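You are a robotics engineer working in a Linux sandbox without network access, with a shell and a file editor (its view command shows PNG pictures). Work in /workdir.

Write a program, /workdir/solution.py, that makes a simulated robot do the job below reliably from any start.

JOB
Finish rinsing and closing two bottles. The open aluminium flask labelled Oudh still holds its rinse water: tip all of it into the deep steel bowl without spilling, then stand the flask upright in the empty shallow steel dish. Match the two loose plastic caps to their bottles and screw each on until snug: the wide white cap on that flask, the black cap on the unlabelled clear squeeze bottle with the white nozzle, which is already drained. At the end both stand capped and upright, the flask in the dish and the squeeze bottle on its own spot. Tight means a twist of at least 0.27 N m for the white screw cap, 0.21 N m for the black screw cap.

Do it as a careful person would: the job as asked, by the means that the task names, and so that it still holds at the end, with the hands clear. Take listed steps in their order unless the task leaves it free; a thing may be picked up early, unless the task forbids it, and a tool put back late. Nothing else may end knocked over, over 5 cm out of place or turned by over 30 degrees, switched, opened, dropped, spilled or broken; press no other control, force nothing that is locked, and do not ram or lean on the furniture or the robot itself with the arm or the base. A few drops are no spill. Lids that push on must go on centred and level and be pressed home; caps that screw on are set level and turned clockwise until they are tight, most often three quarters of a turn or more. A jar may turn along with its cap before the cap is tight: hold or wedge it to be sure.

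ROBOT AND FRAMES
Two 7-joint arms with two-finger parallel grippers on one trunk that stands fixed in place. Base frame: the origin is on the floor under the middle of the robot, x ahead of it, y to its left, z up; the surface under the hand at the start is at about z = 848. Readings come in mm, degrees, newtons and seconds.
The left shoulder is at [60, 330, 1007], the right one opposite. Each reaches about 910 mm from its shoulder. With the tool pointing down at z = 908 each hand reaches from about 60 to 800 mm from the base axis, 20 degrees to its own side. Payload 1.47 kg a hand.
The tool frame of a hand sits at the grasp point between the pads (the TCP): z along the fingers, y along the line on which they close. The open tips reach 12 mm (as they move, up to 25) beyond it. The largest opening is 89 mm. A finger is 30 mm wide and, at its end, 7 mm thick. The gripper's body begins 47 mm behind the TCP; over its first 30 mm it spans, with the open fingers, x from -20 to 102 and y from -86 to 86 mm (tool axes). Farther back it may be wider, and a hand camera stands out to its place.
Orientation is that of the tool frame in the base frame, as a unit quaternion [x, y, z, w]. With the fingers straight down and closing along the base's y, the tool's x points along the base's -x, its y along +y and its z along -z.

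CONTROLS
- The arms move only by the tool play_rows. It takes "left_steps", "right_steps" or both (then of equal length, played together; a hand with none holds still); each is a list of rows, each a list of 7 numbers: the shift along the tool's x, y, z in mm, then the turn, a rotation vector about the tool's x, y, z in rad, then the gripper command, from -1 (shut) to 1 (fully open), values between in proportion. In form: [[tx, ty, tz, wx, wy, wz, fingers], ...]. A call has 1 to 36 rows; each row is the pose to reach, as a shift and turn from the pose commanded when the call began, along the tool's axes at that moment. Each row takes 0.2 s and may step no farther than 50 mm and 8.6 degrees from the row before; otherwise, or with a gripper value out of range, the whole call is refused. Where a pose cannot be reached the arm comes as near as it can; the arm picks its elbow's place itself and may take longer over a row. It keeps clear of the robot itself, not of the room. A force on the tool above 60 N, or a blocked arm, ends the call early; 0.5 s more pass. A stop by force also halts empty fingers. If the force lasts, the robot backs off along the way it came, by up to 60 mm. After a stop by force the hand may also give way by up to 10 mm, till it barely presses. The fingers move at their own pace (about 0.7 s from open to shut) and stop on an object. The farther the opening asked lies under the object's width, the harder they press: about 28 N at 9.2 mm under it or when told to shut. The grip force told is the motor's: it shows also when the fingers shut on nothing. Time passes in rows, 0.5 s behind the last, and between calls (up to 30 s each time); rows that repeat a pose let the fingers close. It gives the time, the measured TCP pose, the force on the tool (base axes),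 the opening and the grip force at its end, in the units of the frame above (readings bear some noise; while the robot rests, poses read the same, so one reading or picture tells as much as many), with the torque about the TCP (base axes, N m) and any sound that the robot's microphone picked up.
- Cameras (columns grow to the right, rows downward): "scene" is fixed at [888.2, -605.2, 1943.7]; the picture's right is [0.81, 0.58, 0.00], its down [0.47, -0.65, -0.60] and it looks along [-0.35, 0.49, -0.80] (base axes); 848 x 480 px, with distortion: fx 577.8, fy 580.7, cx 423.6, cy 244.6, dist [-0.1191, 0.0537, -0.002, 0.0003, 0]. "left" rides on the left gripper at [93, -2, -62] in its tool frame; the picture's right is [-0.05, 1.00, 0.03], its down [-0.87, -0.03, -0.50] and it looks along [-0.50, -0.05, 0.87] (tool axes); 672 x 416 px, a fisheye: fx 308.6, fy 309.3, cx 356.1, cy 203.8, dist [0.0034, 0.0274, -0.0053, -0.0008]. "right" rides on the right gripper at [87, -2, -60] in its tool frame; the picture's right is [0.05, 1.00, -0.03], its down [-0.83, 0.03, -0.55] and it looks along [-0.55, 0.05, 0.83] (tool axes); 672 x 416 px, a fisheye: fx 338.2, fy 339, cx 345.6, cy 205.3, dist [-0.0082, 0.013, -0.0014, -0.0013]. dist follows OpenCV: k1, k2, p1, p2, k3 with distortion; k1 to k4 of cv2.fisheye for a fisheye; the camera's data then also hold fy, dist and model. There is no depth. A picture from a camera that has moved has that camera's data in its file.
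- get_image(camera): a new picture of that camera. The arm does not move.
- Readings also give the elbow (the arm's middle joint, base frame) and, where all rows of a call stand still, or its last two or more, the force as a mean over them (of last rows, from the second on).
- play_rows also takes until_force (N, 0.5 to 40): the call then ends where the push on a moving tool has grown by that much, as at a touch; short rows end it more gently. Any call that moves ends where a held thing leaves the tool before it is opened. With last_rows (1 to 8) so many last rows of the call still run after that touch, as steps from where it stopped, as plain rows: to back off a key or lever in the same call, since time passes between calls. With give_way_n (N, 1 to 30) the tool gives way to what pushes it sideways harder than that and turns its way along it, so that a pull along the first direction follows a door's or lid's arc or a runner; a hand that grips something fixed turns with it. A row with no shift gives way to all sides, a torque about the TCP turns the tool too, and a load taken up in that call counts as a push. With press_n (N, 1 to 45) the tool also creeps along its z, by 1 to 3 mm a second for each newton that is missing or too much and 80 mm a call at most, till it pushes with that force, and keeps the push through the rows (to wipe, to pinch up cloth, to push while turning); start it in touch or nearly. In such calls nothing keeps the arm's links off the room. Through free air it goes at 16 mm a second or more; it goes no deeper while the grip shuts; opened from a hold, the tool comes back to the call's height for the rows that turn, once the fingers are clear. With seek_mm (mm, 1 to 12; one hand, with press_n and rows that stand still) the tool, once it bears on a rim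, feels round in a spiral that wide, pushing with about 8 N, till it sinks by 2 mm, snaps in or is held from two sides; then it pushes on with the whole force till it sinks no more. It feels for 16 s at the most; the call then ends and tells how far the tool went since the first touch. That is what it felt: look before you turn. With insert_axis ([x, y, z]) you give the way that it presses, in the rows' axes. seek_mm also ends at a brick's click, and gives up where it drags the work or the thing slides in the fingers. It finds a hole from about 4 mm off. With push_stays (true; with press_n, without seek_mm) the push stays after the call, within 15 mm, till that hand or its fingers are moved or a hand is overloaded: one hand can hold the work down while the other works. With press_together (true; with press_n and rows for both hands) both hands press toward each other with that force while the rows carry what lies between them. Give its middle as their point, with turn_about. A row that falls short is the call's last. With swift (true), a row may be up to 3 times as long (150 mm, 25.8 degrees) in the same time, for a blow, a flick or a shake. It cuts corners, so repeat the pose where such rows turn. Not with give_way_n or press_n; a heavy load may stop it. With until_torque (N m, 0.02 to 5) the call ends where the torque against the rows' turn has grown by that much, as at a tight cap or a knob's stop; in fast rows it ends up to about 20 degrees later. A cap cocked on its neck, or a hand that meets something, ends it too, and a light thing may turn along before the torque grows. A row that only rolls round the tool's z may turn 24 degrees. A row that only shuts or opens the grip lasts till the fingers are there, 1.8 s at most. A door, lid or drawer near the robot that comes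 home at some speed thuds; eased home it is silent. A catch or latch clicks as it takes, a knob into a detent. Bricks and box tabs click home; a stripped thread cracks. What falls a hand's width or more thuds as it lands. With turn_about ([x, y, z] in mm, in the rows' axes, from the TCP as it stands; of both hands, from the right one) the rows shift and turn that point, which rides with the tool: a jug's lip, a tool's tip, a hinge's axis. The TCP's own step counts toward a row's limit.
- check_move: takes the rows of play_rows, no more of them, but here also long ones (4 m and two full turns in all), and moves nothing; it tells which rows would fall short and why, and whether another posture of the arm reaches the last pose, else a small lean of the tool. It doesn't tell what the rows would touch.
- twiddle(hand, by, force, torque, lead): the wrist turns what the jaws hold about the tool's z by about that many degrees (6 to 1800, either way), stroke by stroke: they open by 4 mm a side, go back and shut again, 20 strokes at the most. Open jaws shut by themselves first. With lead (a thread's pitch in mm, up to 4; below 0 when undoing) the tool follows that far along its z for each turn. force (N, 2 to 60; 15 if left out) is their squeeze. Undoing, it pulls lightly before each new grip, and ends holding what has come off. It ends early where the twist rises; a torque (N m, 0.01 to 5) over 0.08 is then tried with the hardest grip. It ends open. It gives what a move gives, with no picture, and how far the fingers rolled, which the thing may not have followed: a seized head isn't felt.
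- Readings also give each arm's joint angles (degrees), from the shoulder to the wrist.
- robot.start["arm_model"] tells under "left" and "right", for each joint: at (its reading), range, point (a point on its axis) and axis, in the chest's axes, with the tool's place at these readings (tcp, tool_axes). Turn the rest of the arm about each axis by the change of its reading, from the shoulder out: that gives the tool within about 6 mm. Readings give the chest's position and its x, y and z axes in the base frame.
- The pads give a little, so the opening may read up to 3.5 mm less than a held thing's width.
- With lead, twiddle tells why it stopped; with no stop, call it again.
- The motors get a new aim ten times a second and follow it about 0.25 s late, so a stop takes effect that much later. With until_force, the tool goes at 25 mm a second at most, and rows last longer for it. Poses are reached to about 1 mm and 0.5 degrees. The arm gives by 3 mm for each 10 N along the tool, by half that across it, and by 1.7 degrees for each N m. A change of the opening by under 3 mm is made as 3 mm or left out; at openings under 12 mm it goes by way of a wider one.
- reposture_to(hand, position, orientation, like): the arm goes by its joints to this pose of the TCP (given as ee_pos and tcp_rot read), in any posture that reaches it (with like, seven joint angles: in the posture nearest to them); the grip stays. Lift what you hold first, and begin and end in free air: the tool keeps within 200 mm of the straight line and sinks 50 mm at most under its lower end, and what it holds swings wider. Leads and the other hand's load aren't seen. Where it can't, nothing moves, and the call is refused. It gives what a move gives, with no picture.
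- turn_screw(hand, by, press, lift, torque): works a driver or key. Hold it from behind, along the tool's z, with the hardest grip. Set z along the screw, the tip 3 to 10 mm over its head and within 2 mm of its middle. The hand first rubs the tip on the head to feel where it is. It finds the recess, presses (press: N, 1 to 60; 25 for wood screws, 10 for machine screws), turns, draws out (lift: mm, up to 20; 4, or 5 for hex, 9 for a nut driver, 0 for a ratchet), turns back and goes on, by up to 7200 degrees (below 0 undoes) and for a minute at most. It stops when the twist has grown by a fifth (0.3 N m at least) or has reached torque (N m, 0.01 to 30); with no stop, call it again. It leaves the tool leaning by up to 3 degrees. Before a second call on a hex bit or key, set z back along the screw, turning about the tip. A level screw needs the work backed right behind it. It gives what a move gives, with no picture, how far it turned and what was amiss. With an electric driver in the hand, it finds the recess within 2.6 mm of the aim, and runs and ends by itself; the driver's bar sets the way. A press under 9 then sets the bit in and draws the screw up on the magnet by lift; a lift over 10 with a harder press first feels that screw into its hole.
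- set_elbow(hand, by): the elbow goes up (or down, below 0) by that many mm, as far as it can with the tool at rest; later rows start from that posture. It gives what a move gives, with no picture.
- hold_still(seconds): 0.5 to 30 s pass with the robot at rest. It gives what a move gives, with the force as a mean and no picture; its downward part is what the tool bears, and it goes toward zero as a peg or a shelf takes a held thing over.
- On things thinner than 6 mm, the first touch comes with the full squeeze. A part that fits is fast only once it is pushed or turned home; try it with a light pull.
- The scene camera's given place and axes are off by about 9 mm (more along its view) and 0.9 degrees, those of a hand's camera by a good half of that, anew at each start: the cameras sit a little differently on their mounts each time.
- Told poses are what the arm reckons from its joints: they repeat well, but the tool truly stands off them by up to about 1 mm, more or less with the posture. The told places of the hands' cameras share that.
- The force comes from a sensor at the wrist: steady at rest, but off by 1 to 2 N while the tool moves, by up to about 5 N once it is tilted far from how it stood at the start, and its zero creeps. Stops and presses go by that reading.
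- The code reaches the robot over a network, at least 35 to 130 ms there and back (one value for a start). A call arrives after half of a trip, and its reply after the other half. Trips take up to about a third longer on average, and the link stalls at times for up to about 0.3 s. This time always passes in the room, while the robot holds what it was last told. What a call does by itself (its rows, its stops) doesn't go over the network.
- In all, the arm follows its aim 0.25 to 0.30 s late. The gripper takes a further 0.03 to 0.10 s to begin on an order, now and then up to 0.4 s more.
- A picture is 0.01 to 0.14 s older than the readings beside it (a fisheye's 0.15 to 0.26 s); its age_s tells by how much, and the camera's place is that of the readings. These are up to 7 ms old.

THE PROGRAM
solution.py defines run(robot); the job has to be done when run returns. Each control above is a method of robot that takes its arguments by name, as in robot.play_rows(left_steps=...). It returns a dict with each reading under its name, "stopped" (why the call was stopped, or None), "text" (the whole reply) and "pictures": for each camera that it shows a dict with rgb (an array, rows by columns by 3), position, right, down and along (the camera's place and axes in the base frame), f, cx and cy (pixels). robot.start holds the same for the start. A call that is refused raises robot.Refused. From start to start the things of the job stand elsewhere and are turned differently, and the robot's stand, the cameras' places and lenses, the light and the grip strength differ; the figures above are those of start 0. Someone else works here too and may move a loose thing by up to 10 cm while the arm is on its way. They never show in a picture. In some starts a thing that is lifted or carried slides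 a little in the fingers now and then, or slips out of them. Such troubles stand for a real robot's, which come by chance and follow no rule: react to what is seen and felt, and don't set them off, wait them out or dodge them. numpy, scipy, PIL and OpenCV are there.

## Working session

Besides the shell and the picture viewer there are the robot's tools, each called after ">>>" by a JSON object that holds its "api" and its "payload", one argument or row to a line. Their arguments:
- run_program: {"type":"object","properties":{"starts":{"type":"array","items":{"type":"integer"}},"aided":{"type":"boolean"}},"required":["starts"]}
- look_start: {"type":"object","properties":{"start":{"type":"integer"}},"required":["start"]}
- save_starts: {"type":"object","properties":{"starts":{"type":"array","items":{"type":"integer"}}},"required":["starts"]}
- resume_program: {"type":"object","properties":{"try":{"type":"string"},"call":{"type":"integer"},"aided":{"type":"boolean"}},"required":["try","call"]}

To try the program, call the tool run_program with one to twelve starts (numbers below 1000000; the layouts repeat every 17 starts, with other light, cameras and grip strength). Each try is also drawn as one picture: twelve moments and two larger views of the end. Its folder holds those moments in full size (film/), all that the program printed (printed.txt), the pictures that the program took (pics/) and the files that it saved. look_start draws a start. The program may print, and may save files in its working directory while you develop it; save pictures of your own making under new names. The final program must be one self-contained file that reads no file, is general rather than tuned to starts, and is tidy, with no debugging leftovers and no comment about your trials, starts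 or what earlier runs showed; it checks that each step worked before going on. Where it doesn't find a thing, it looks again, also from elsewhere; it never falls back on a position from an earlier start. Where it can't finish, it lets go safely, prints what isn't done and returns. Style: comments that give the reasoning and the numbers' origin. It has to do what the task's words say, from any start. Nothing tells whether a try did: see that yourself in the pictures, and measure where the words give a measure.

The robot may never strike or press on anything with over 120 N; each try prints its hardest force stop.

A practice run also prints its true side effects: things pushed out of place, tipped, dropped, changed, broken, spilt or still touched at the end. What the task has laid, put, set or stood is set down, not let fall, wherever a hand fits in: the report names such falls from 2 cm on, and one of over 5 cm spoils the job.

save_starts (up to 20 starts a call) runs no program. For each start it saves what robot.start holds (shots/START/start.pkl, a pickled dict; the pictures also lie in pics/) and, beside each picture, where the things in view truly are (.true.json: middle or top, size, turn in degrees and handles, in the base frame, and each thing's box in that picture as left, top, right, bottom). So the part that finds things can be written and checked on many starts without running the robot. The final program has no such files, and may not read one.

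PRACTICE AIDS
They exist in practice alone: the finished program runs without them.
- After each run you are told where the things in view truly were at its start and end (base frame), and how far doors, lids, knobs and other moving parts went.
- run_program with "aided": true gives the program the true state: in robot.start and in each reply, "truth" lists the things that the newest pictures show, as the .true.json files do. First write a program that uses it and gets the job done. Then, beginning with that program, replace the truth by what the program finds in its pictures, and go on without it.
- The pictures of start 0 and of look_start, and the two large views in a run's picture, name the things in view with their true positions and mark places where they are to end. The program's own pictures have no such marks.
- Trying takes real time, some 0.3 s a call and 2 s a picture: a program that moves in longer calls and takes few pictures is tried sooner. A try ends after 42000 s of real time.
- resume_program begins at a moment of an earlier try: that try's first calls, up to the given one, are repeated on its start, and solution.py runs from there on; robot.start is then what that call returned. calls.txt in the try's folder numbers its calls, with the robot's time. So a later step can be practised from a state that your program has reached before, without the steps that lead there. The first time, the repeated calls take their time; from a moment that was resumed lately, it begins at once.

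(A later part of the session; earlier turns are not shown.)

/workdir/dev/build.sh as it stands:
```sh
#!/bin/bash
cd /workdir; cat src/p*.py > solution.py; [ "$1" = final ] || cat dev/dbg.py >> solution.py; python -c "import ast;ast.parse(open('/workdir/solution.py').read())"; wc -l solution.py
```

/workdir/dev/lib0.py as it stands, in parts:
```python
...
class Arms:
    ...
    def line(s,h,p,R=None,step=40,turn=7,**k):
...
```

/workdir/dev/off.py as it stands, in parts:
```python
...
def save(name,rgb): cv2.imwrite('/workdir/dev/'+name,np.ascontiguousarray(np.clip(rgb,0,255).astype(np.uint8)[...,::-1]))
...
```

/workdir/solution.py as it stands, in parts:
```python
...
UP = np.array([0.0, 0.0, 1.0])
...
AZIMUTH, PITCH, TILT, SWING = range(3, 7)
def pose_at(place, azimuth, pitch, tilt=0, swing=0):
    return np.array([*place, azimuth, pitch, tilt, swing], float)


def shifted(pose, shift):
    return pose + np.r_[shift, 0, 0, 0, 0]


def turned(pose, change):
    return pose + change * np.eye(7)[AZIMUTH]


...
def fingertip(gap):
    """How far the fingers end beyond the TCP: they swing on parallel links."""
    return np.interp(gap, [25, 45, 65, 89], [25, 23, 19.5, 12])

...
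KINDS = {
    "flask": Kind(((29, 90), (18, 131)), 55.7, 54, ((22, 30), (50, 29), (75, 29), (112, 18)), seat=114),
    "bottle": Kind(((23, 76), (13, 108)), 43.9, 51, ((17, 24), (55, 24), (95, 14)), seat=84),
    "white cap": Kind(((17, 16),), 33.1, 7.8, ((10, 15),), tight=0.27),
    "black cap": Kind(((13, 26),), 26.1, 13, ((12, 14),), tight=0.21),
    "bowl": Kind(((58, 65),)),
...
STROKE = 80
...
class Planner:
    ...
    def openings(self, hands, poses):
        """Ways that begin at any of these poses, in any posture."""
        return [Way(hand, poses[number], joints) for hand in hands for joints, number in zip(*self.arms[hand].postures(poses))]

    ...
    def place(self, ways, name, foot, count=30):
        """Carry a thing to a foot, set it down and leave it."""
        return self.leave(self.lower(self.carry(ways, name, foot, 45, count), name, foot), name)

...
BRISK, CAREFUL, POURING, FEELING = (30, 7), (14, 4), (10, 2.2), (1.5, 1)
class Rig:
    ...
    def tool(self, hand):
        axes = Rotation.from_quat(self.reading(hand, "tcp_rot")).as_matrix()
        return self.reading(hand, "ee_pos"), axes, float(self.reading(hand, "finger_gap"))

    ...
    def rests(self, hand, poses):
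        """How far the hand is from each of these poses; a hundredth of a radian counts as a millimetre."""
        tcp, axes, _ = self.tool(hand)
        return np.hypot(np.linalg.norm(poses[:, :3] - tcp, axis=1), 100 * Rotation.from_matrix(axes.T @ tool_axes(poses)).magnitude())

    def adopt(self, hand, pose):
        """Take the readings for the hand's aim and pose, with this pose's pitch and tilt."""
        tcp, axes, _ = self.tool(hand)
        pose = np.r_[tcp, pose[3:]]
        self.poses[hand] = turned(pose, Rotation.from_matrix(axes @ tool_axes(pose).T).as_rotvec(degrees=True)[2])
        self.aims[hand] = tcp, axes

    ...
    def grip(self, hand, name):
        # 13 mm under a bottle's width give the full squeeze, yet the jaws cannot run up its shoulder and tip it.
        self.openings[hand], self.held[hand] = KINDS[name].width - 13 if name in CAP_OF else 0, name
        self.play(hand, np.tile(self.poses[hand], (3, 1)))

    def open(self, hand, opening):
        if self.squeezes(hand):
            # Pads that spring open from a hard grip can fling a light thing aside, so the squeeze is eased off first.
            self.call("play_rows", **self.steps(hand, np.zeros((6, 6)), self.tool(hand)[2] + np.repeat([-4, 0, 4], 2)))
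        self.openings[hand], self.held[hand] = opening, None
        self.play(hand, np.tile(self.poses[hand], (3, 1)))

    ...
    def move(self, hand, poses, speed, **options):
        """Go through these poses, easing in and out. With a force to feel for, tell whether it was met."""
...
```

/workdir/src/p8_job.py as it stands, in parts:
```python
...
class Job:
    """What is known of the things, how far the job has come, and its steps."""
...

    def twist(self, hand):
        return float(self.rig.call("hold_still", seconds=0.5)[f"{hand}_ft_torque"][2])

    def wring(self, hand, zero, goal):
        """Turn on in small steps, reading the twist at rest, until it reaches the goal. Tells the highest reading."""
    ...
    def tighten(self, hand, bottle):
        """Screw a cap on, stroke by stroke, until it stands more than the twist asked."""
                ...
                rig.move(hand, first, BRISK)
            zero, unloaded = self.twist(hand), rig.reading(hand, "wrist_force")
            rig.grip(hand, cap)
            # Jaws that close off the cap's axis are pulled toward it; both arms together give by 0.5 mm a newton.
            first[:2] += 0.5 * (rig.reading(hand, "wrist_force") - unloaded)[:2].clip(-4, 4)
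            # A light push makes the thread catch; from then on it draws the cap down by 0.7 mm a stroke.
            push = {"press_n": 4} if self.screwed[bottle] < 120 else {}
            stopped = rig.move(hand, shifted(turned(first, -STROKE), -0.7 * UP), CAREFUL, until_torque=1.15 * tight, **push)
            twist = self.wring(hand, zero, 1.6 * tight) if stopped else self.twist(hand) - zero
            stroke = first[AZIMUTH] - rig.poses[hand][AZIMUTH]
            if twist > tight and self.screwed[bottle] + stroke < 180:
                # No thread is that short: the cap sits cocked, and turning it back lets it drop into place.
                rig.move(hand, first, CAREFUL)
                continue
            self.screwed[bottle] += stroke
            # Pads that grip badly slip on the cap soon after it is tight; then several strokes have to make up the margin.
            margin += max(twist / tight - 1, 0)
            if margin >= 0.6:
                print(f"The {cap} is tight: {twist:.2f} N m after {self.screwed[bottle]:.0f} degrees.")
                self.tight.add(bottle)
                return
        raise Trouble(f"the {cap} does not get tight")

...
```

View /tmp/m146a.png

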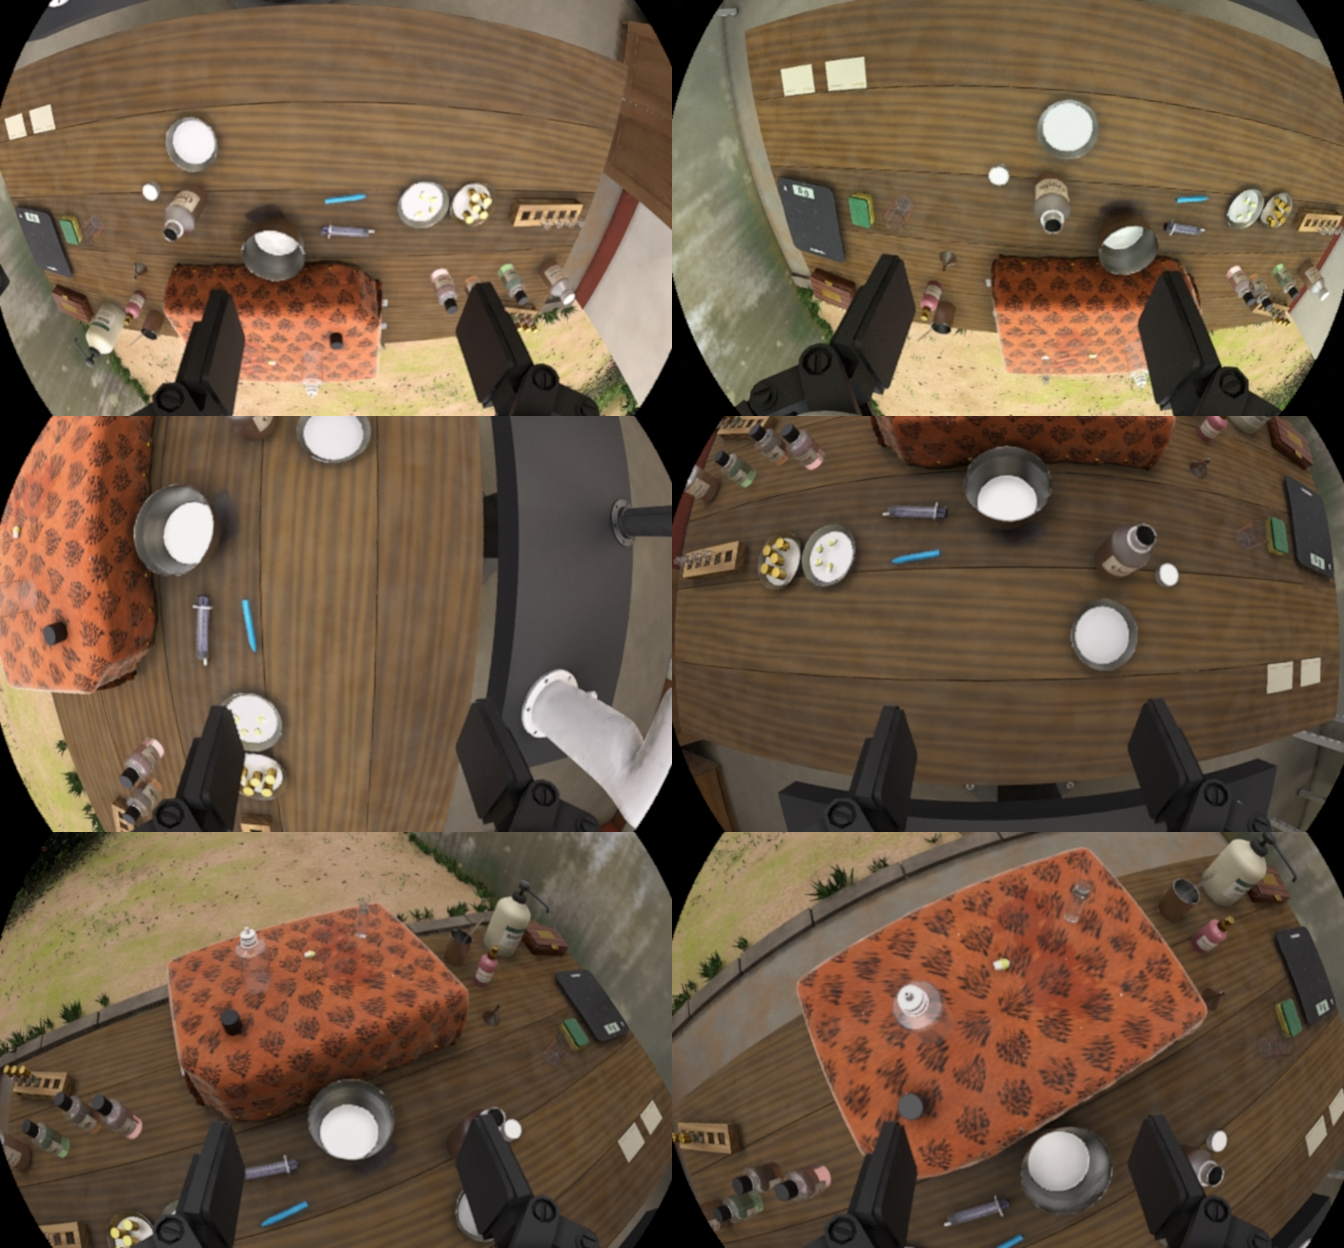

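View /workdir/runs/052_start146/film/09_674s.png

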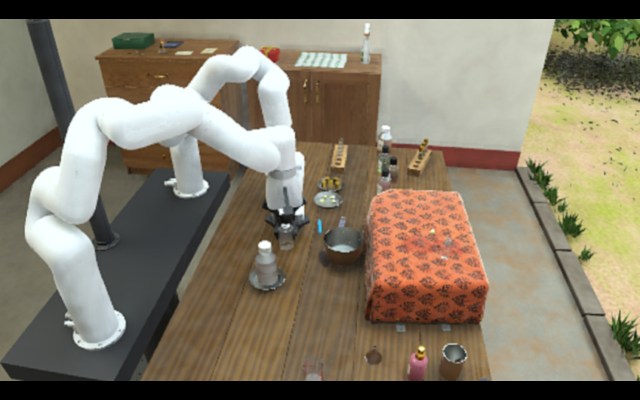

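```bash
cd /workdir && cp solution.py dev/solution_final_052.py && grep -l "after 576 deg" runs/*/printed.txt; cat dev/dbg.py | head -120; sed -n 1104,1262p solution.py; sed -n 686,735p solution.py
```

```text
runs/050_start130/printed.txt


# ---- development only ----
import pickle, traceback, time as _time
np.set_printoptions(precision=1, suppress=True, linewidth=220)
_log = open("log.txt", "w"); _views = []; _stack = []
def L(*a): print(*a, file=_log, flush=True)
_call = Rig.call
def _c(self, control, **k):
    try: r = _call(self, control, **k)
    except Trouble as e: L("   REFUSED", control, e); raise
    self.n = getattr(self, "n", 0) + 1
    h = k.get("hand") or k.get("camera") or ("left" if "left_steps" in k else "right" if "right_steps" in k else getattr(self, "lasthand", "left")); self.lasthand = h
    if control == "check_move": L("   ", self.n, "check", r["text"][:200]); return r
    if control == "get_image":
        for t in r.get("truth", []):
            if t["name"] in ("aluminium flask", "white screw cap", "black screw cap", "plain plastic bottle", "steel wash bowl", "steel drip dish"):
                key = (t["centre"], t.get("tilt"), t.get("yaw")); seen = self.__dict__.setdefault("seen", {}).setdefault(t["name"], [])
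                if not any(np.abs(np.subtract(k[0], key[0])).max() < 1.5 and abs(k[1] - key[1]) < 2 for k in seen): seen.append(key); L("        TRUE", t["name"], t["centre"], "foot", t.get("foot_top_z"), "yaw", t.get("yaw"), "tilt", t.get("tilt"))
        self.truth = r.get("truth"); return r
    if h in HANDS and "left_ee_pos" in r:
        R = Rotation.from_quat(r[h + "_tcp_rot"]).as_matrix()
        extra = {a: b for a, b in r.items() if not a.startswith(("left", "right", "chest", "text", "time", "stopped", "pictures", "truth"))}
        L("   ", self.n, "t%.0f" % r["time"], control[:6], h[0], np.array(r[h + "_ee_pos"]), "yaw %.1f" % (bearing(R[:, 1]) + 90), "F", r[h + "_wrist_force"], "T", r[h + "_ft_torque"], "g", r[h + "_finger_gap"], "%.0fN" % r[h + "_gripper_force"], "q", np.round(r[h + "_joint angles"]).astype(int).tolist(),
          {a: b for a, b in k.items() if not a.endswith("steps") and a not in ("position", "orientation", "like", "hand", "seconds")} or "", (r["stopped"] or "")[:110], extra or "")
    return r
Rig.call = _c
_vi = View.__init__
def _v(self, picture, hand, tool, mount, screens):
    _vi(self, picture, hand, tool, mount, screens)
    p = dict(picture); p["rgb"] = cv2.imencode(".png", np.asarray(p["rgb"], np.uint8))[1]
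    self.number = len(_views); _views.append((p, hand, tool, mount, screens, getattr(_job[0].rig, "truth", None), dict(held=dict(_job[0].rig.held), where=list(_stack), feet=dict(_job[0].feet), fallen=dict(_job[0].fallen), capped=set(_job[0].screwed), poses=dict(_job[0].rig.poses), offsets=dict(getattr(_job[0], "offsets", getattr(_job[0], "loads", {})))))); L("      view", self.number, hand)
View.__init__ = _v
def _wrap(cls, name):
    f = getattr(cls, name)
    def g(self, *a, **k):
        def s(x):
            if isinstance(x, Way): return f"Way({x.hand} {x.cost:.1f} " + " | ".join(f"{n} {np.round(p[-1]).astype(int).tolist()} q{np.round(np.degrees(j[-1])).astype(int).tolist()}" for n, p, j in x.legs) + ")"
            if isinstance(x, (list, Room, dict)) and name == "find" or callable(x): return "."
            if isinstance(x, View): return f"view{x.number}"
            return str(x)
        L(name, *map(s, a)); _stack.append(name)
        try: r = f(self, *a, **k)
        finally: _stack.pop()
        if r is not None: L("  ->", name, s(r))
        return r
    setattr(cls, name, g)
for _n, _f in list(vars(Job).items()):
    if callable(_f) and not isinstance(_f, staticmethod) and _n not in ("__init__", "planner", "here", "guise", "home", "at_home", "twist", "park", "fallen"): _wrap(Job, _n)
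_wrap(Planner, "arrangement")
_refine = refine
def refine(views, edges, foot, *a, **k):
    r = _refine(views, edges, foot, *a, **k)
    if len(views) < 4 or r[1] > 0.4: L("        refine", [n for n, e in EDGES.items() if e is edges], foot, "->", r[0], "%.2f" % r[1])
    return r
_sl = search_lying
def search_lying(*a, **k):
    r = _sl(*a, **k); L("        lying", r[0], "%.0f %.2f" % (bearing(r[1]), r[2])); return r
_hol = is_upturned
def is_upturned(view, kind, foot):
    L("        hollow %.2f" % evidence([view], np.array(arc(kind.tiers[0][0] - 2, 2 * kind.middle, "all", BRIGHT, -1, 24)), foot[None], 0.9)[0]); return _hol(view, kind, foot)
_slide = slide_seen
def slide_seen(view, edges, foot, up):
    r = _slide(view, edges, foot, up); L("        slide", (r[0] - foot) @ view.tool[1], r[1], "%.2f" % r[2]); return r
_ti = Trouble.__init__
def _t(self, text): _ti(self, text); L("TROUBLE", text)
Trouble.__init__ = _t
_job = []; _ji = Job.__init__
def _j(self, robot): _job.append(self); _ji(self, robot)
Job.__init__ = _j
_ch = Job.clear_hands
def _c2(self):
    import sys
    if not isinstance(sys.exc_info()[1], Trouble): L(traceback.format_exc()); print("EXCEPTION", traceback.format_exc()[-300:])
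    _ch(self)
Job.clear_hands = _c2
_run = run
def run(robot):
    t = _time.process_time()
    try: _run(robot)
    except Exception: e = traceback.format_exc(); L(e); print(e.strip().splitlines()[-1][-160:])
    finally:
        j = _job[0]; room = None
        if j.terrain: room = {k: v for k, v in j.terrain.room.__dict__.items() if k != "grid"}
        pickle.dump(dict(views=_views, mounts=j.rig.mounts, room=room, feet=j.feet, start={k: v for k, v in robot.start.items() if k != "pictures"}), open("dump.pkl", "wb"))
        import resource; print("robot %.0f s, cpu %.0f s, %d MB" % (j.rig.state["time"], _time.process_time() - t, resource.getrusage(0).ru_maxrss // 1024))
class Trouble(Exception):
    """Something is not as planned: the hands are cleared, and the step is planned anew."""


PARKED = {hand: pose_at((300, 400 * SIDE[hand], 1150), 0, 0) for hand in HANDS}

# Speeds as millimetres and degrees a row.
BRISK, CAREFUL, POURING, FEELING = (30, 7), (14, 4), (10, 2.2), (1.5, 1)


class Rig:
    """The robot's controls in terms of poses; every move is checked against the readings."""

    def __init__(self, robot):
        self.robot, self.state = robot, robot.start
        self.arms = {hand: Arm(robot.start, hand) for hand in HANDS}
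        self.mounts = dict.fromkeys(HANDS, np.zeros(6))
        self.openings = dict.fromkeys(HANDS, OPEN)
        self.poses = dict.fromkeys(HANDS)
        # Rows count from the TCP and axes last commanded, which a contact may leave some millimetres off the readings.
        self.aims = {hand: self.tool(hand)[:2] for hand in HANDS}
        self.held = dict.fromkeys(HANDS)

    def call(self, control, **arguments):
        try:
            reply = getattr(self.robot, control)(**arguments)
        except self.robot.Refused as refusal:
            raise Trouble(f"{control} was refused: {refusal}") from None
        if "left_ee_pos" in reply:
            self.state = reply
        return reply

    def reading(self, hand, name):
        return np.array(self.state[f"{hand}_{name}"], float)

    def joints(self, hand):
        return np.radians(self.reading(hand, "joint angles"))

    def tool(self, hand):
        axes = Rotation.from_quat(self.reading(hand, "tcp_rot")).as_matrix()
        return self.reading(hand, "ee_pos"), axes, float(self.reading(hand, "finger_gap"))

    def body(self, hand):
        middles, radii = self.arms[hand].balls(self.joints(hand)[None], hand_balls(self.tool(hand)[2]))
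        return middles[0], radii

    def view(self, hand, *screens):
        """A new picture, in which the other arm and these further sets of balls are masked out."""
        # A picture is up to 0.26 s older than the readings, so the arm has to be at rest for that long.
        self.call("hold_still", seconds=0.5)
        picture = self.call("get_image", camera=hand)["pictures"][hand]
        screens = [np.concatenate(parts) for parts in zip(self.body(OTHER[hand]), *screens)]
        return View(picture, hand, self.tool(hand), self.mounts[hand], screens)

    def steps(self, hand, rows, openings=None):
        """The argument for these shifts and turns, with the fingers at these openings or as they were last told."""
        openings = np.full(len(rows), self.openings[hand]) if openings is None else openings
        return {f"{hand}_steps": np.c_[rows, np.clip(2 * openings / OPEN - 1, -1, 1)].tolist()}

    def rows_to(self, hand, poses):
        tcp, axes = self.aims[hand]
        return np.hstack([(poses[:, :3] - tcp) @ axes, Rotation.from_matrix(axes.T @ tool_axes(poses)).as_rotvec()])

    def rests(self, hand, poses):
        """How far the hand is from each of these poses; a hundredth of a radian counts as a millimetre."""
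        tcp, axes, _ = self.tool(hand)
        return np.hypot(np.linalg.norm(poses[:, :3] - tcp, axis=1), 100 * Rotation.from_matrix(axes.T @ tool_axes(poses)).magnitude())

    def adopt(self, hand, pose):
        """Take the readings for the hand's aim and pose, with this pose's pitch and tilt."""
        tcp, axes, _ = self.tool(hand)
        pose = np.r_[tcp, pose[3:]]
        self.poses[hand] = turned(pose, Rotation.from_matrix(axes @ tool_axes(pose).T).as_rotvec(degrees=True)[2])
        self.aims[hand] = tcp, axes

    def play(self, hand, poses, **options):
        """Play one row for each pose, make sure that the load is still there, and tell why they were stopped, if they were."""
        stopped = self.call("play_rows", **self.steps(hand, self.rows_to(hand, poses)), **options)["stopped"]
        tcp, _, gap = self.tool(hand)
        rests = self.rests(hand, poses)
        if stopped or rests[-1] > 8 or "seek_mm" in options:
            self.adopt(hand, poses[rests.argmin()])
        else:
            pose = np.r_[poses[-1, :2], tcp[2] if "press_n" in options else poses[-1, 2], poses[-1, 3:]]
            self.poses[hand], self.aims[hand] = pose, (pose[:3].copy(), tool_axes(pose))
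        name = self.held[hand]
        if name and abs(gap - KINDS[name].width) > 3:
            self.held[hand] = None
            raise Trouble(f"the {hand} hand does not hold the {name}: its opening reads {gap:.0f} mm")
        return stopped

    def squeezes(self, hand):
        return self.tool(hand)[2] > self.openings[hand] + 5

    def grip(self, hand, name):
        # 13 mm under a bottle's width give the full squeeze, yet the jaws cannot run up its shoulder and tip it.
        self.openings[hand], self.held[hand] = KINDS[name].width - 13 if name in CAP_OF else 0, name
        self.play(hand, np.tile(self.poses[hand], (3, 1)))

    def open(self, hand, opening):
        if self.squeezes(hand):
            # Pads that spring open from a hard grip can fling a light thing aside, so the squeeze is eased off first.
            self.call("play_rows", **self.steps(hand, np.zeros((6, 6)), self.tool(hand)[2] + np.repeat([-4, 0, 4], 2)))
        self.openings[hand], self.held[hand] = opening, None
        self.play(hand, np.tile(self.poses[hand], (3, 1)))

    def can_reach(self, hand, poses):
        return "fall short" not in self.call("check_move", **self.steps(hand, self.rows_to(hand, poses)))["text"]

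    def move(self, hand, poses, speed, **options):
        """Go through these poses, easing in and out. With a force to feel for, tell whether it was met."""
        poses = np.vstack([self.poses[hand], poses])
        fine = np.vstack([poses[0]] + [between(a, b, 10) for a, b in zip(poses, poses[1:])])
        attitudes = Rotation.from_matrix(tool_axes(fine))
        lengths = np.maximum(np.linalg.norm(np.diff(fine[:, :3], axis=0), axis=1) / speed[0],
                             np.degrees((attitudes[1:] * attitudes[:-1].inv()).magnitude()) / speed[1])
        marks = np.r_[0, np.cumsum(lengths + 1e-6)]
        # A call takes 36 rows, and easing adds two.
        calls = math.ceil(marks[-1] / 34)
        count = math.ceil(marks[-1] / calls) + 2
        progress = np.cumsum(np.minimum.reduce([np.arange(1, count + 1), np.arange(count, 0, -1), np.full(count, 3)]))
        for number in range(calls):
            at = (number + progress / progress[-1]) * marks[-1] / calls
            part = np.stack([np.interp(at, marks, column) for column in fine.T], 1)
            stopped = self.play(hand, part, **options)
            if stopped and options:
                return True
            if stopped or self.rests(hand, part)[-1] > 7:
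                raise Trouble(f"the {hand} hand did not arrive: {stopped or 'it fell short'}")
        return False

    def travel(self, hand, pose, joints=None):
        """Go by the joints from one pose at travel height to another."""
        if joints is None:
            postures = self.arms[hand].postures(pose[None])[0]
            joints = postures[np.argmin(self.arms[hand].strain(postures) + np.abs(postures[:, 4]))]
        orientation = Rotation.from_matrix(tool_axes(pose)).as_quat()
        reply = self.call("reposture_to", hand=hand, position=pose[:3].tolist(), orientation=orientation.tolist(),
                          like=np.degrees(joints).tolist())
        if reply["stopped"] or self.rests(hand, pose[None])[0] > 7:
            tcp, axes, _ = self.tool(hand)
            toward, tilt, swing = Rotation.from_matrix(axes * (1, -1, -1)).as_euler("ZYZ", degrees=True)
            self.poses[hand], self.aims[hand] = pose_at(tcp, toward + swing, 0, tilt, swing), (tcp, axes)
            raise Trouble(f"the {hand} arm did not arrive: {reply['stopped'] or 'it fell short'}")
        self.poses[hand], self.aims[hand] = pose.copy(), (pose[:3].copy(), tool_axes(pose))

    def park(self, hand):
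        if np.linalg.norm(self.reading(hand, "ee_pos") - PARKED[hand][:3]) > 5:
            self.travel(hand, PARKED[hand])
        if self.openings[hand] != OPEN:
            self.open(hand, OPEN)


# The left hand's looks over the work area (x, y, z, azimuth, pitch); the right hand's are their mirror images.
SURVEY = ((430, 170, 1060, -90, 20), (380, 60, 1060, 0, 35), (520, 120, 1080, -20, 65), (730, 90, 1060, -25, 40),
          (600, 80, 1060, 60, 20), (640, 230, 1060, -80, 45), (720, 390, 1060, -10, 15), (470, 440, 1080, -25, 50))


class Job:
        elbow, wrist = np.degrees(np.abs(joints[:, [2, 5]])).T
        return 2 * np.exp(-margin / 5) + 3 * np.exp(-slack / 8) + 2 * np.exp(-wrist / 9) + (elbow / 60) ** 2


@dataclass(frozen=True)
class Kind:
    """A thing's measures in mm, taken from its pictures and from the opening that the fingers read on it."""

    tiers: tuple  # radius and top of the upright cylinders that enclose it
    width: float = 0  # the opening on it
    middle: float = 0  # the height at which it is gripped
    balls: tuple = ()  # height and radius of the balls that stand for it when it is carried
    seat: float = 0  # of a bottle: the height of its cap's rim where the thread begins
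    tight: float = 0  # of a cap: the twist asked, N m


KINDS = {
    "flask": Kind(((29, 90), (18, 131)), 55.7, 54, ((22, 30), (50, 29), (75, 29), (112, 18)), seat=114),
    "bottle": Kind(((23, 76), (13, 108)), 43.9, 51, ((17, 24), (55, 24), (95, 14)), seat=84),
    "white cap": Kind(((17, 16),), 33.1, 7.8, ((10, 15),), tight=0.27),
    "black cap": Kind(((13, 26),), 26.1, 13, ((12, 14),), tight=0.21),
    "bowl": Kind(((58, 65),)),
    "dish": Kind(((50, 17),)),
}
CAP_OF = {"flask": "white cap", "bottle": "black cap"}
LIP_HEIGHT, LIP_RADIUS = 123, 13
DISH_FLOOR = 4
STROKE = 80
# The hand's pitches for a standing bottle, for a cap, and, a quarter turn back from the first, for what lies on its side.
SIDE_PITCHES, TOP_PITCHES, BACK_PITCHES = (58, 67, 76, 85), (0, 12, 24, 36), (-32, -23, -14, -5)


def opening_for(name):
    """Bottles are met with open fingers; round a cap 12 mm a side will do, which keeps the knuckles in."""
    return OPEN if name in CAP_OF else KINDS[name].width + 24


def offset_for(name, pitch):
    """From the TCP to the foot of a thing that is gripped as planned, in load axes. A hand that leans back has it lying."""
    kind, along = KINDS[name], turn("y", -pitch) @ -UP
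    # The tool's z meets the thing's middle this far beyond the TCP: a bottle's at mid-pad, a cap's near the tips.
    depth = 7 if name in CAP_OF else 19
    # The fingertips' lower corners stay 3 mm over the ground; a cap is taken as low as that allows.
    height = (depth - fingertip(kind.width)) * along[2] + 15 * abs(along[0]) + 3
    if name in CAP_OF:
        height = max(height, kind.width / 2) if pitch < 0 else kind.middle
    return depth * along - height * UP


def close_view(grip):
```

```bash
cd /workdir && cat > dev/probe146.py <<'EOF'
import numpy as np
from scipy.spatial.transform import Rotation
def show(tag, r):
    R = Rotation.from_quat(r["right_tcp_rot"]).as_matrix()
    print(tag, "R", r["right_ee_pos"], "yaw %.1f" % np.degrees(np.arctan2(R[1,1], R[0,1])), "F", r["right_wrist_force"], "T", r["right_ft_torque"], "g", r["right_finger_gap"], "| L", r["left_ee_pos"], "F", r["left_wrist_force"], "T", r["left_ft_torque"], r["left_finger_gap"], (r.get("stopped") or "")[:80], r.get("sound", ""))
def run(robot):
    show("zero", robot.start)
    show("grip", robot.play_rows(right_steps=[[0,0,0,0,0,0,-1]]*3))
    robot.get_image(camera="left")
    count = 22
    p = np.cumsum(np.minimum.reduce([np.arange(1, count + 1), np.arange(count, 0, -1), np.full(count, 3)])); p = p / p[-1]
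    r = robot.play_rows(right_steps=[[0,0,0.7*a,0,0,np.radians(80)*a,-1] for a in p], until_torque=1.15*0.21, press_n=4)
    show("stroke", r); print(r["text"][:400])
    show("rest", robot.hold_still(seconds=0.5))
    for i in range(6):
        robot.play_rows(right_steps=[[0,0,0,0,0,np.radians(1),-1]]*2)
        show("wring", robot.hold_still(seconds=0.5))
    robot.get_image(camera="left"); robot.get_image(camera="right")
EOF
cp dev/probe146.py solution.py; sed -n 270,286p runs/052_start146/calls.txt; grep -n "tighten" -A70 runs/050_start130/log.txt | grep -n "play_r\|hold" | tail -70 | cut -c1-150 | head -5
```

```text
270 600.0 s hold_still
271 600.1 s get_image
272 601.6 s play_rows
273 602.7 s hold_still
274 603.0 s get_image
275 607.8 s play_rows
276 611.9 s play_rows
277 614.1 s play_rows
278 623.2 s play_rows
279 626.4 s play_rows
280 627.7 s play_rows
281 628.9 s play_rows
282 630.0 s hold_still
283 631.5 s play_rows
284 634.1 s play_rows
285 635.2 s play_rows
286 636.3 s hold_still
101:593-    356 t784 hold_s r [452.9  74.4 832.3] yaw 238.3 F [-8.3, -1.7, 2.5] T [-0.05, 0.17, 0.06] g 26.0 28N q [56, 27, -12, 104, 7, 49, 163]   
102:594-    357 t788 play_r r [450.8  74.5 832.4] yaw 238.4 F [0.0, 0.2, 0.1] T [0.0, -0.02, 0.02] g 30.4 0N q [56, 27, -12, 104, 7, 50, 163]   
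103:595-    358 t789 play_r r [450.8  74.5 832.4] yaw 238.4 F [-0.1, 0.2, 0.1] T [0.01, -0.04, 0.02] g 36.4 0N q [56, 27, -12, 104, 7, 50, 163]   
104:596-    359 t792 play_r r [458.2  72.8 834. ] yaw -42.5 F [-0.3, 0.3, 0.2] T [-0.02, -0.06, 0.02] g 36.4 0N q [44, 26, 2, 105, -1, 48, 88]   
105:597-    360 t793 hold_s r [458.4  72.6 834. ] yaw -42.5 F [-0.3, 0.2, 0.2] T [-0.01, -0.06, 0.02] g 36.4 0N q [44, 26, 2, 105, -1, 48, 88]   
```

>>> {"api": "resume_program", "payload": {
  "try": "052_start146",
  "call": 282
}}

```text
start 146: the program ran to its end; ended at 649 s after 18 calls; force stops 0; side effects: musk bottle was pushed out of place; musk bottle is still touched; musk bottle/cap is still touched; picture: runs/053_start146/film.png
truly, at the start (base frame, mm): aluminium flask middle [542.0, -99.0, 782.0], turned -90.0 degrees; steel wash bowl middle [634.0, 57.0, 754.0], turned 108.0 degrees; steel drip dish middle [432.0, -78.0, 730.0], turned -90.0 degrees; plain plastic bottle middle [853.0, 119.0, 897.0], turned -90.0 degrees; white screw cap middle [521.0, -189.0, 729.0], turned -90.0 degrees
truly, at the end (base frame, mm): aluminium flask middle [432.0, -76.0, 786.0], turned -142.0 degrees; steel wash bowl middle [634.0, 57.0, 754.0], turned 108.0 degrees; steel drip dish middle [432.0, -78.0, 730.0], turned -90.0 degrees; plain plastic bottle middle [458.0, 82.0, 767.0], turned -92.0 degrees; black screw cap middle [456.0, 85.0, 823.0], turned 146.0 degrees; white nozzle middle [458.0, 82.0, 813.0], turned -92.0 degrees; felt pen middle [548.0, 192.0, 725.0], turned 8.0 degrees; white screw cap middle [432.0, -76.0, 843.0], turned 17.0 degrees; syringe plunger middle [617.0, 184.0, 730.0], slid to -0.0 (shut 0.0, open 58.0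); syringe middle [619.0, 203.0, 730.0], turned -96.0 degrees; roller plug middle [540.0, 331.0, 731.0], turned 106.0 degrees; steel plug dish middle [560.0, 336.0, 729.0], turned -90.0 degrees; roller plug middle [581.0, 331.0, 731.0], turned 14.0 degrees; roller plug middle [549.0, 354.0, 731.0], turned 39.0 degrees; roller plug middle [572.0, 355.0, 731.0], turned 81.0 degrees; gold cap middle [536.0, 433.0, 736.0], turned -90.0 degrees
truly, parts that move: syringe plunger slides from 0 (shut) to 58 (open) mm: -0 at the start, -0 to -0 on the way, -0 at the end; atomiser button slides from 0 (shut) to 6 (open) mm: -0 at the start, -0 to -0 on the way, -0 at the end; oil pump slides from 0 (shut) to 13 (open) mm: -0 at the start, -0 to -0 on the way, -0 at the end; kitchen scale tare button slides from 0 (shut) to 2 (open) mm: -0 at the start, -0 to -0 on the way, -0 at the end
zero R [454.0, 81.8, 831.9] yaw -126.0 F [0.0, 0.3, -0.2] T [-0.05, -0.02, 0.0] g 36.3 | L [457.8, 89.9, 773.7] F [2.8, 0.1, 0.2] T [0.02, 0.06, -0.44] 43.9  
grip R [454.7, 82.6, 832.4] yaw -126.0 F [1.6, 2.2, -0.3] T [0.02, -0.06, 0.02] g 25.3 | L [456.8, 88.6, 774.0] F [1.3, -1.9, 0.2] T [0.1, 0.0, -0.48] 43.9  
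stroke R [455.8, 83.0, 831.0] yaw -154.9 F [0.4, 1.1, 0.8] T [-0.01, -0.06, 0.05] g 25.3 | L [456.8, 88.7, 773.9] F [2.4, 0.1, 0.5] T [0.04, 0.06, -0.52] 43.9 stopped in row 10 (right hand): the torque grew by the amount asked; the command 
time: 634.2
left_ee_pos: [456.8, 88.7, 773.9]
left_tcp_rot: [0.549, -0.499, 0.497, 0.45]
left_wrist_force: [2.4, 0.1, 0.5]
left_ft_torque: [0.04, 0.06, -0.52]
left_finger_gap: 43.9
left_gripper_force: 28.5
left_joint angles: [0.9, 39.9, 0.0, 130.6, 95.4, 83.2, -170.5]
left_elbow: [288.0, 326.1, 1198.0]
right_ee_pos: [455.8, 83.0, 831.0]
right_tcp_rot: [0.844, -0.537, -0.001, -0.006]
right_wrist_fo
rest R [455.8, 83.0, 831.2] yaw -154.9 F [0.0, 0.3, 1.4] T [-0.03, -0.05, 0.03] g 25.3 | L [456.8, 88.6, 773.9] F [3.2, 0.2, 0.1] T [-0.01, 0.07, -0.49] 43.9  
wring R [455.9, 83.1, 831.2] yaw -155.5 F [-0.4, -0.3, 2.0] T [-0.01, -0.05, 0.04] g 25.3 | L [456.8, 88.7, 773.9] F [3.7, 0.5, 0.2] T [0.0, 0.07, -0.49] 43.9  
wring R [455.9, 83.1, 831.4] yaw -156.5 F [-0.3, -0.3, 2.4] T [-0.04, -0.02, 0.04] g 25.3 | L [456.8, 88.7, 773.9] F [3.6, 0.8, 0.1] T [-0.02, 0.08, -0.5] 43.9  
wring R [455.8, 83.6, 831.9] yaw -157.8 F [-0.4, -0.3, 2.7] T [-0.04, -0.03, 0.04] g 25.3 | L [456.7, 88.7, 773.9] F [3.5, 0.7, 0.2] T [0.01, 0.1, -0.51] 43.9  
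wring R [455.9, 83.5, 831.9] yaw -158.6 F [-0.2, -0.5, 2.5] T [-0.04, -0.02, 0.0] g 25.3 | L [456.7, 88.7, 773.9] F [3.3, 0.5, 0.3] T [0.01, 0.13, -0.44] 43.9  
wring R [455.9, 83.6, 831.9] yaw -159.6 F [-0.4, -0.1, 2.6] T [-0.07, -0.06, 0.01] g 25.3 | L [456.7, 88.7, 773.9] F [3.2, 0.5, 0.2] T [0.03, 0.12, -0.44] 43.9  
wring R [455.9, 83.6, 831.9] yaw -160.7 F [-0.2, -0.2, 2.8] T [-0.06, -0.01, 0.01] g 25.3 | L [456.7, 88.7, 773.9] F [3.2, 0.5, 0.3] T [0.01, 0.13, -0.44] 43.9
```

```bash
cd /workdir && cp dev/solution_final_052.py solution.py && ls runs/053_start146/pics | grep png | tail -4; python3 -c "
from PIL import Image
import glob
fs=sorted(glob.glob('runs/053_start146/pics/*.png'))[-3:]+['runs/052_start146/pics/315_right.png']
print(fs)
ims=[Image.open(f) for f in fs]
W,H=672,416
M=Image.new('RGB',(W*2,H*2))
for i,m in enumerate(ims): M.paste(m,((i%2)*W,(i//2)*H))
M.save('/tmp/m146b.png')"; sed -n 1384,1402p solution.py; sed -n 1420,1500p solution.py
```

```text
327_left.png
343_left.png
344_right.png
['runs/053_start146/pics/327_left.png', 'runs/053_start146/pics/343_left.png', 'runs/053_start146/pics/344_right.png', 'runs/052_start146/pics/315_right.png']
    def has_slid(self, hand):
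        """Look at the held thing. If it has slid in the fingers, pose and offset are made to tell how it now sits."""
        rig, way, view = self.rig, self.here(hand), self.rig.view(hand)
        edges, up = HELD_EDGES[self.guise(rig.held[hand])], load_axes(way.pose)[:, 2]
        foot, lean, clearness = slide_seen(view, edges, way.foot(), up)
        pose = way.pose.copy()
        pose[[PITCH, TILT]] -= lean
        known, seen = np.array([way.foot(), foot]) + edges[:, 2].max() * np.array([up, load_axes(pose)[:, 2]]) - view.place
        ratio = seen @ known / (known @ known)
        # The fit of the top itself scatters by up to 3.5 mm across the line of sight, and by a tenth of it along.
        slid = clearness > 0.42 and math.hypot(np.linalg.norm(seen - ratio * known) / 3.5, (ratio - 1) / 0.1) > 1
        if slid:
            rig.poses[hand], self.offsets[hand] = pose, (foot - pose[:3]) @ load_axes(pose)
            # After a slide of half a pad's width, the grip is no longer to be trusted.
            if np.linalg.norm(seen - known) > 15:
                raise Trouble(f"the {rig.held[hand]} has slid far in the fingers")
        return slid

    def post_lookout(self, names, way=None):
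    def take(self, way, name, clearance=3):
        """Go down to a thing, look at it once more, and grip it: a cap with the fingertips that far over the ground."""
        rig, hand, grip, foot = self.rig, way.hand, way.leg("grip")[0], self.feet[name]
        self.approach(way, name)
        view = rig.view(hand)
        self.has_moved(name, view)
        target = shifted(grip, self.feet[name] - foot)
        if apart(target, grip) > 10:
            raise Trouble(f"the {name} stands {apart(target, grip):.0f} mm from where it was")
        if grip[PITCH] == 0 and is_upturned(view, KINDS[name], self.feet[name]) != (name in self.upturned):
            self.upturned ^= {name}
            raise Trouble(f"the {name} is the other way up")
        if name == "bottle":
            self.spot = self.home(name)
        if name in CAP_OF:
            if rig.move(hand, target, CAREFUL, until_force=6):
                raise Trouble(f"the fingers met something on their way round the {name}")
        else:
            # The fingertips feel for the ground, so that they get as much of the low cap as they can.
            rig.move(hand, shifted(target, 30 * UP), CAREFUL)
            if not self.touch_down(hand, target, 7) or rig.poses[hand][2] > target[2] + 7:
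                raise Trouble(f"the fingers did not come down beside the {name}")
            rig.move(hand, shifted(rig.poses[hand], clearance * UP), CAREFUL)
        rig.grip(hand, name)
        # The jaws centre the thing between them.
        self.offsets[hand] = (self.feet[name] - rig.reading(hand, "ee_pos")) @ load_axes(grip) * (1, 0, 1)

    def touch_down(self, hand, target, margin):
        """Go down to a pose, slowly from this far above it, and up to 15 mm beyond. Tells whether something was felt."""
        return (self.rig.move(hand, shifted(target, margin * UP), CAREFUL, until_force=5)
                or self.rig.move(hand, shifted(target, -15 * UP), FEELING, until_force=3))

    def carry(self, hand, plan, watched=None):
        """Take the held thing over its goal; the way is planned anew when it slides or the watched goal is moved."""
        rig, name = self.rig, self.rig.held[hand]
        for _ in range(8):
            way = self.best(plan(self.planner(), [self.here(hand)]), f"carry the {name}")
            rig.move(hand, way.leg("lift"), CAREFUL)
            if self.has_slid(hand):
                continue
            rig.move(hand, way.leg("cross"), CAREFUL)
            if name == "bottle":
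                self.bottle_turn += rig.poses[hand][AZIMUTH] - way.leg("lift")[-1, AZIMUTH]
            if self.has_slid(hand):
                continue
            heights, radii = np.array(KINDS[name].balls).T
            load = self.here(hand).foot() + heights[:, None] * UP, radii
            if not (watched and self.has_moved(watched, rig.view(OTHER[hand], load), 7)):
                return way
        raise Trouble(f"the {name} does not keep still in the fingers")

    def let_go(self, hand, name):
        """Open the hand, take it off the thing, and see that the thing stands."""
        rig = self.rig
        ways = self.planner().leave([self.here(hand)], name)
        rig.open(hand, opening_for(name))
        rig.move(hand, close_view(rig.poses[hand]), CAREFUL)
        self.has_moved(name, rig.view(hand))
        rig.move(hand, self.best(ways, f"leave the {name}").pose, BRISK)

    def put(self, hand, foot=None):
        """Carry the held thing to a foot, or else into the dish, and let go when it is felt to stand there."""
        name = self.rig.held[hand]

        def goal():
            return self.home("flask") if foot is None else foot

        for _ in range(3):
            self.carry(hand, lambda planner, ways: planner.place(ways, name, goal()), "dish" if foot is None else None)
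            # A touch at the wrong height means a slide, or the dish's rim, which stands 13 mm over its floor.
            if self.touch_down(hand, self.here(hand).holding_at(goal()), 25) and abs((self.here(hand).foot() - goal())[2]) < 7:
                self.feet[name] = goal()
                self.let_go(hand, name)
                return
        raise Trouble(f"the {name} does not come to stand")

    def park(self):
        for hand in HANDS:
            self.rig.park(hand)

    def shift(self, name, foot=None):
```

View /tmp/m146b.png

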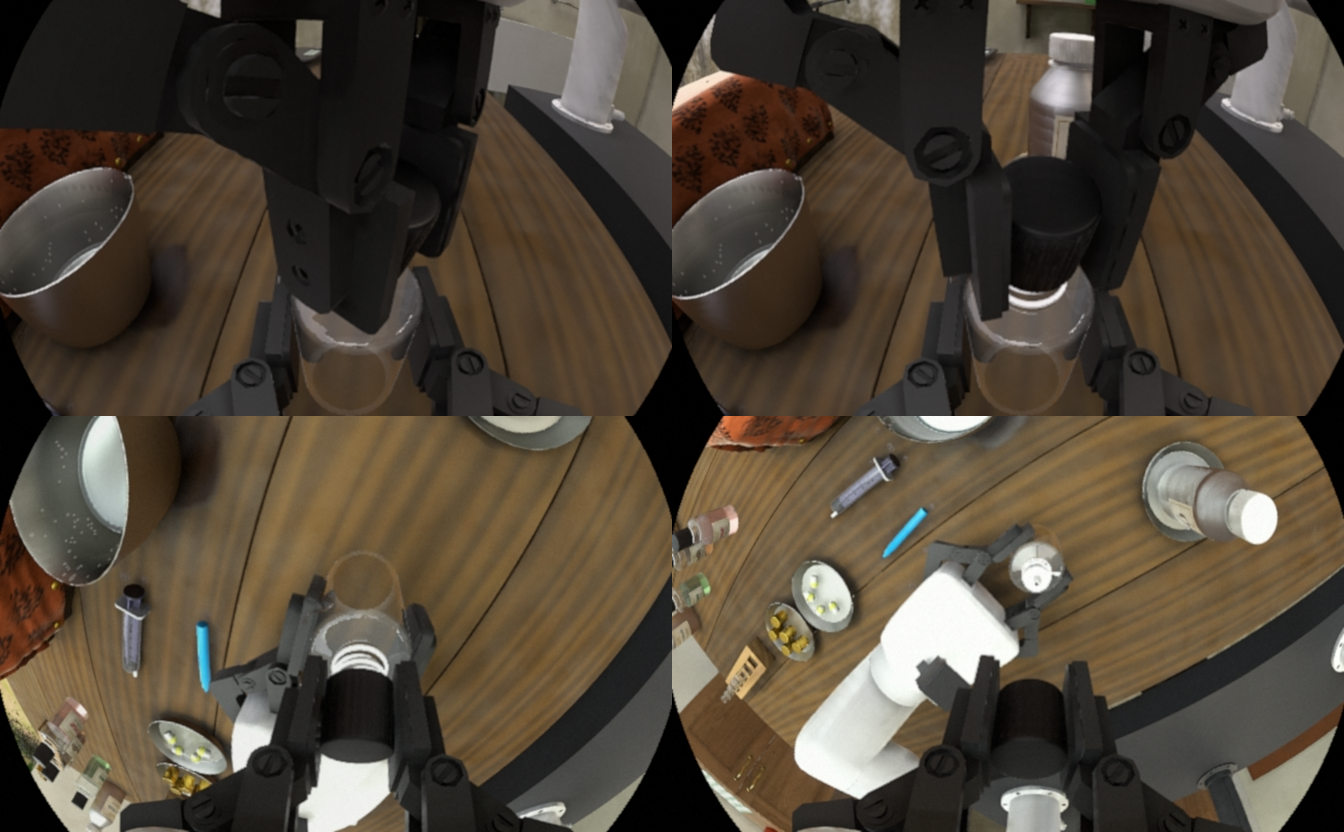

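```bash
cd /workdir && python3 - <<'EOF'
import glob,re
n=0
for f in sorted(glob.glob('runs/0[45]*/log.txt')):
    lines=open(f).read().splitlines()
    for i,l in enumerate(lines):
        if l.startswith('tighten'):
            out=[]
            seeks=sum('seek_mm' in x for x in lines[max(0,i-14):i])
            for m in lines[i+1:]:
                if m.startswith(('let_go','TROUBLE')): break
                if 'until_torque' in m: out.append('S' if 'stopped' in m else '.')
            n+=1
            s=''.join(out)
            if 'S' in s[:3] or seeks or (l.endswith('bottle') and not s.startswith('.....S')) or (l.endswith('flask') and not s.startswith('...S')): print(f,l,s,'seeks',seeks)
print(n)
EOF
grep -n "def tighten" src/*
```

```text
runs/042_start108/log.txt tighten right bottle .....S seeks 1
runs/047_start109/log.txt tighten right bottle  seeks 2
runs/048_start112/log.txt tighten right flask ...S seeks 1
runs/048_start112/log.txt tighten right bottle .....SSS seeks 1
runs/048_start113/log.txt tighten right flask ...S seeks 1
runs/048_start113/log.txt tighten right bottle .....S seeks 1
runs/048_start114/log.txt tighten left flask ...S seeks 1
runs/048_start114/log.txt tighten right bottle .....S seeks 1
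runs/048_start115/log.txt tighten left flask ...S seeks 1
runs/048_start115/log.txt tighten right bottle .....S seeks 1
runs/048_start117/log.txt tighten right bottle .....S seeks 1
runs/049_start118/log.txt tighten right bottle .....S seeks 1
runs/049_start119/log.txt tighten left flask ...S seeks 1
runs/049_start119/log.txt tighten right bottle .....S seeks 1
runs/049_start120/log.txt tighten left flask ...S seeks 1
runs/049_start120/log.txt tighten right bottle .....S seeks 1
runs/049_start121/log.txt tighten right flask ...S seeks 1
runs/049_start121/log.txt tighten left bottle .....SS seeks 1
runs/049_start122/log.txt tighten right flask ...S seeks 1
runs/049_start122/log.txt tighten left bottle .....S seeks 1
runs/049_start123/log.txt tighten left flask ...SS seeks 1
runs/049_start123/log.txt tighten right bottle .....S seeks 1
runs/049_start124/log.txt tighten left flask ...S seeks 1
runs/049_start124/log.txt tighten right bottle .....S seeks 1
runs/049_start125/log.txt tighten left flask ...S seeks 1
runs/050_start126/log.txt tighten right bottle .....S seeks 1
runs/050_start127/log.txt tighten right flask ...S seeks 1
runs/050_start127/log.txt tighten right bottle .....S seeks 1
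runs/050_start128/log.txt tighten left flask ...SS seeks 1
runs/050_start128/log.txt tighten right bottle .....S seeks 1
runs/050_start129/log.txt tighten right bottle .....S seeks 1
runs/050_start130/log.txt tighten right flask ...S seeks 1
runs/050_start130/log.txt tighten right bottle ..... seeks 1
runs/050_start130/log.txt tighten left bottle ..S seeks 0
runs/050_start131/log.txt tighten left flask ...S seeks 1
runs/050_start132/log.txt tighten left flask ...SS seeks 1
runs/050_start132/log.txt tighten right bottle .....S seeks 1
runs/050_start133/log.txt tighten left flask ...S seeks 1
runs/050_start133/log.txt tighten right bottle .....SS seeks 1
runs/051_start130/log.txt tighten right bottle .....S seeks 1
runs/051_start134/log.txt tighten left flask ...S seeks 1
runs/051_start134/log.txt tighten right bottle .....S seeks 1
runs/051_start135/log.txt tighten right bottle .....S seeks 1
runs/051_start136/log.txt tighten left flask ...S seeks 1
runs/051_start136/log.txt tighten right bottle .....S seeks 1
runs/051_start137/log.txt tighten left flask ...S seeks 1
runs/051_start138/log.txt tighten right flask ...S seeks 1
runs/051_start138/log.txt tighten right bottle .....S seeks 1
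runs/051_start139/log.txt tighten right flask ...S seeks 1
runs/051_start139/log.txt tighten right bottle .....SS seeks 1
runs/051_start140/log.txt tighten left flask ...S seeks 1
64
src/p8_job.py:375:    def tighten(self, hand, bottle):
```

```bash
cd /workdir && python3 - <<'EOF'
p='src/p8_job.py'
s=open(p).read()
old='''            twist = self.wring(hand, zero, 1.6 * tight) if stopped else self.twist(hand) - zero
            stroke = first[AZIMUTH] - rig.poses[hand][AZIMUTH]
            if twist > tight and self.screwed[bottle] + stroke < 180:
                # No thread is that short: the cap sits cocked, and turning it back lets it drop into place.
                rig.move(hand, first, CAREFUL)
                continue
            self.screwed[bottle] += stroke
'''
new='''            if stopped and self.screwed[bottle] + first[AZIMUTH] - rig.poses[hand][AZIMUTH] < 180:
                # No thread is that short: the cap sits cocked, and must not be forced on.
                self.level_cap(hand, cap, first)
                continue
            twist = self.wring(hand, zero, 1.6 * tight) if stopped else self.twist(hand) - zero
            self.screwed[bottle] += first[AZIMUTH] - rig.poses[hand][AZIMUTH]
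'''
assert old in s
s=s.replace(old,new)
old='''    def twist(self, hand):
'''
new='''    def level_cap(self, hand, cap, first):
        """Turn a cocked cap back and grip it crosswise, since the jaws straighten it only along their closing line."""
        rig = self.rig
        rig.move(hand, first, CAREFUL)
        rig.open(hand, KINDS[cap].width + 10)
        rig.move(hand, turned(first, -STROKE), BRISK)
        rig.grip(hand, cap)

    def twist(self, hand):
'''
assert s.count(old)==1
s=s.replace(old,new)
open(p,'w').write(s)
EOF
cat > dev/harness146.py <<'EOF'

def _run(robot):
    job = Job(robot); rig = job.rig
    tcp, axes, gap = rig.tool("right")
    rig.poses["right"] = pose_at(tcp, 0, 0); rig.adopt("right", rig.poses["right"]); rig.openings["right"] = 36.1
    print(rig.poses["right"], rig.rests("right", rig.poses["right"][None]))
    job.feet["bottle"] = tcp - (KINDS["bottle"].seat + fingertip(26.1)) * UP
    job.screwed["bottle"] = 0
    job.tighten("right", "bottle")
    rig.open("right", 36)
    rig.move("right", shifted(rig.poses["right"], 60 * UP), CAREFUL)
    robot.get_image(camera="left"); robot.get_image(camera="right")
EOF
dev/build.sh && cat dev/harness146.py >> solution.py
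```

```text
1864 solution.py
```

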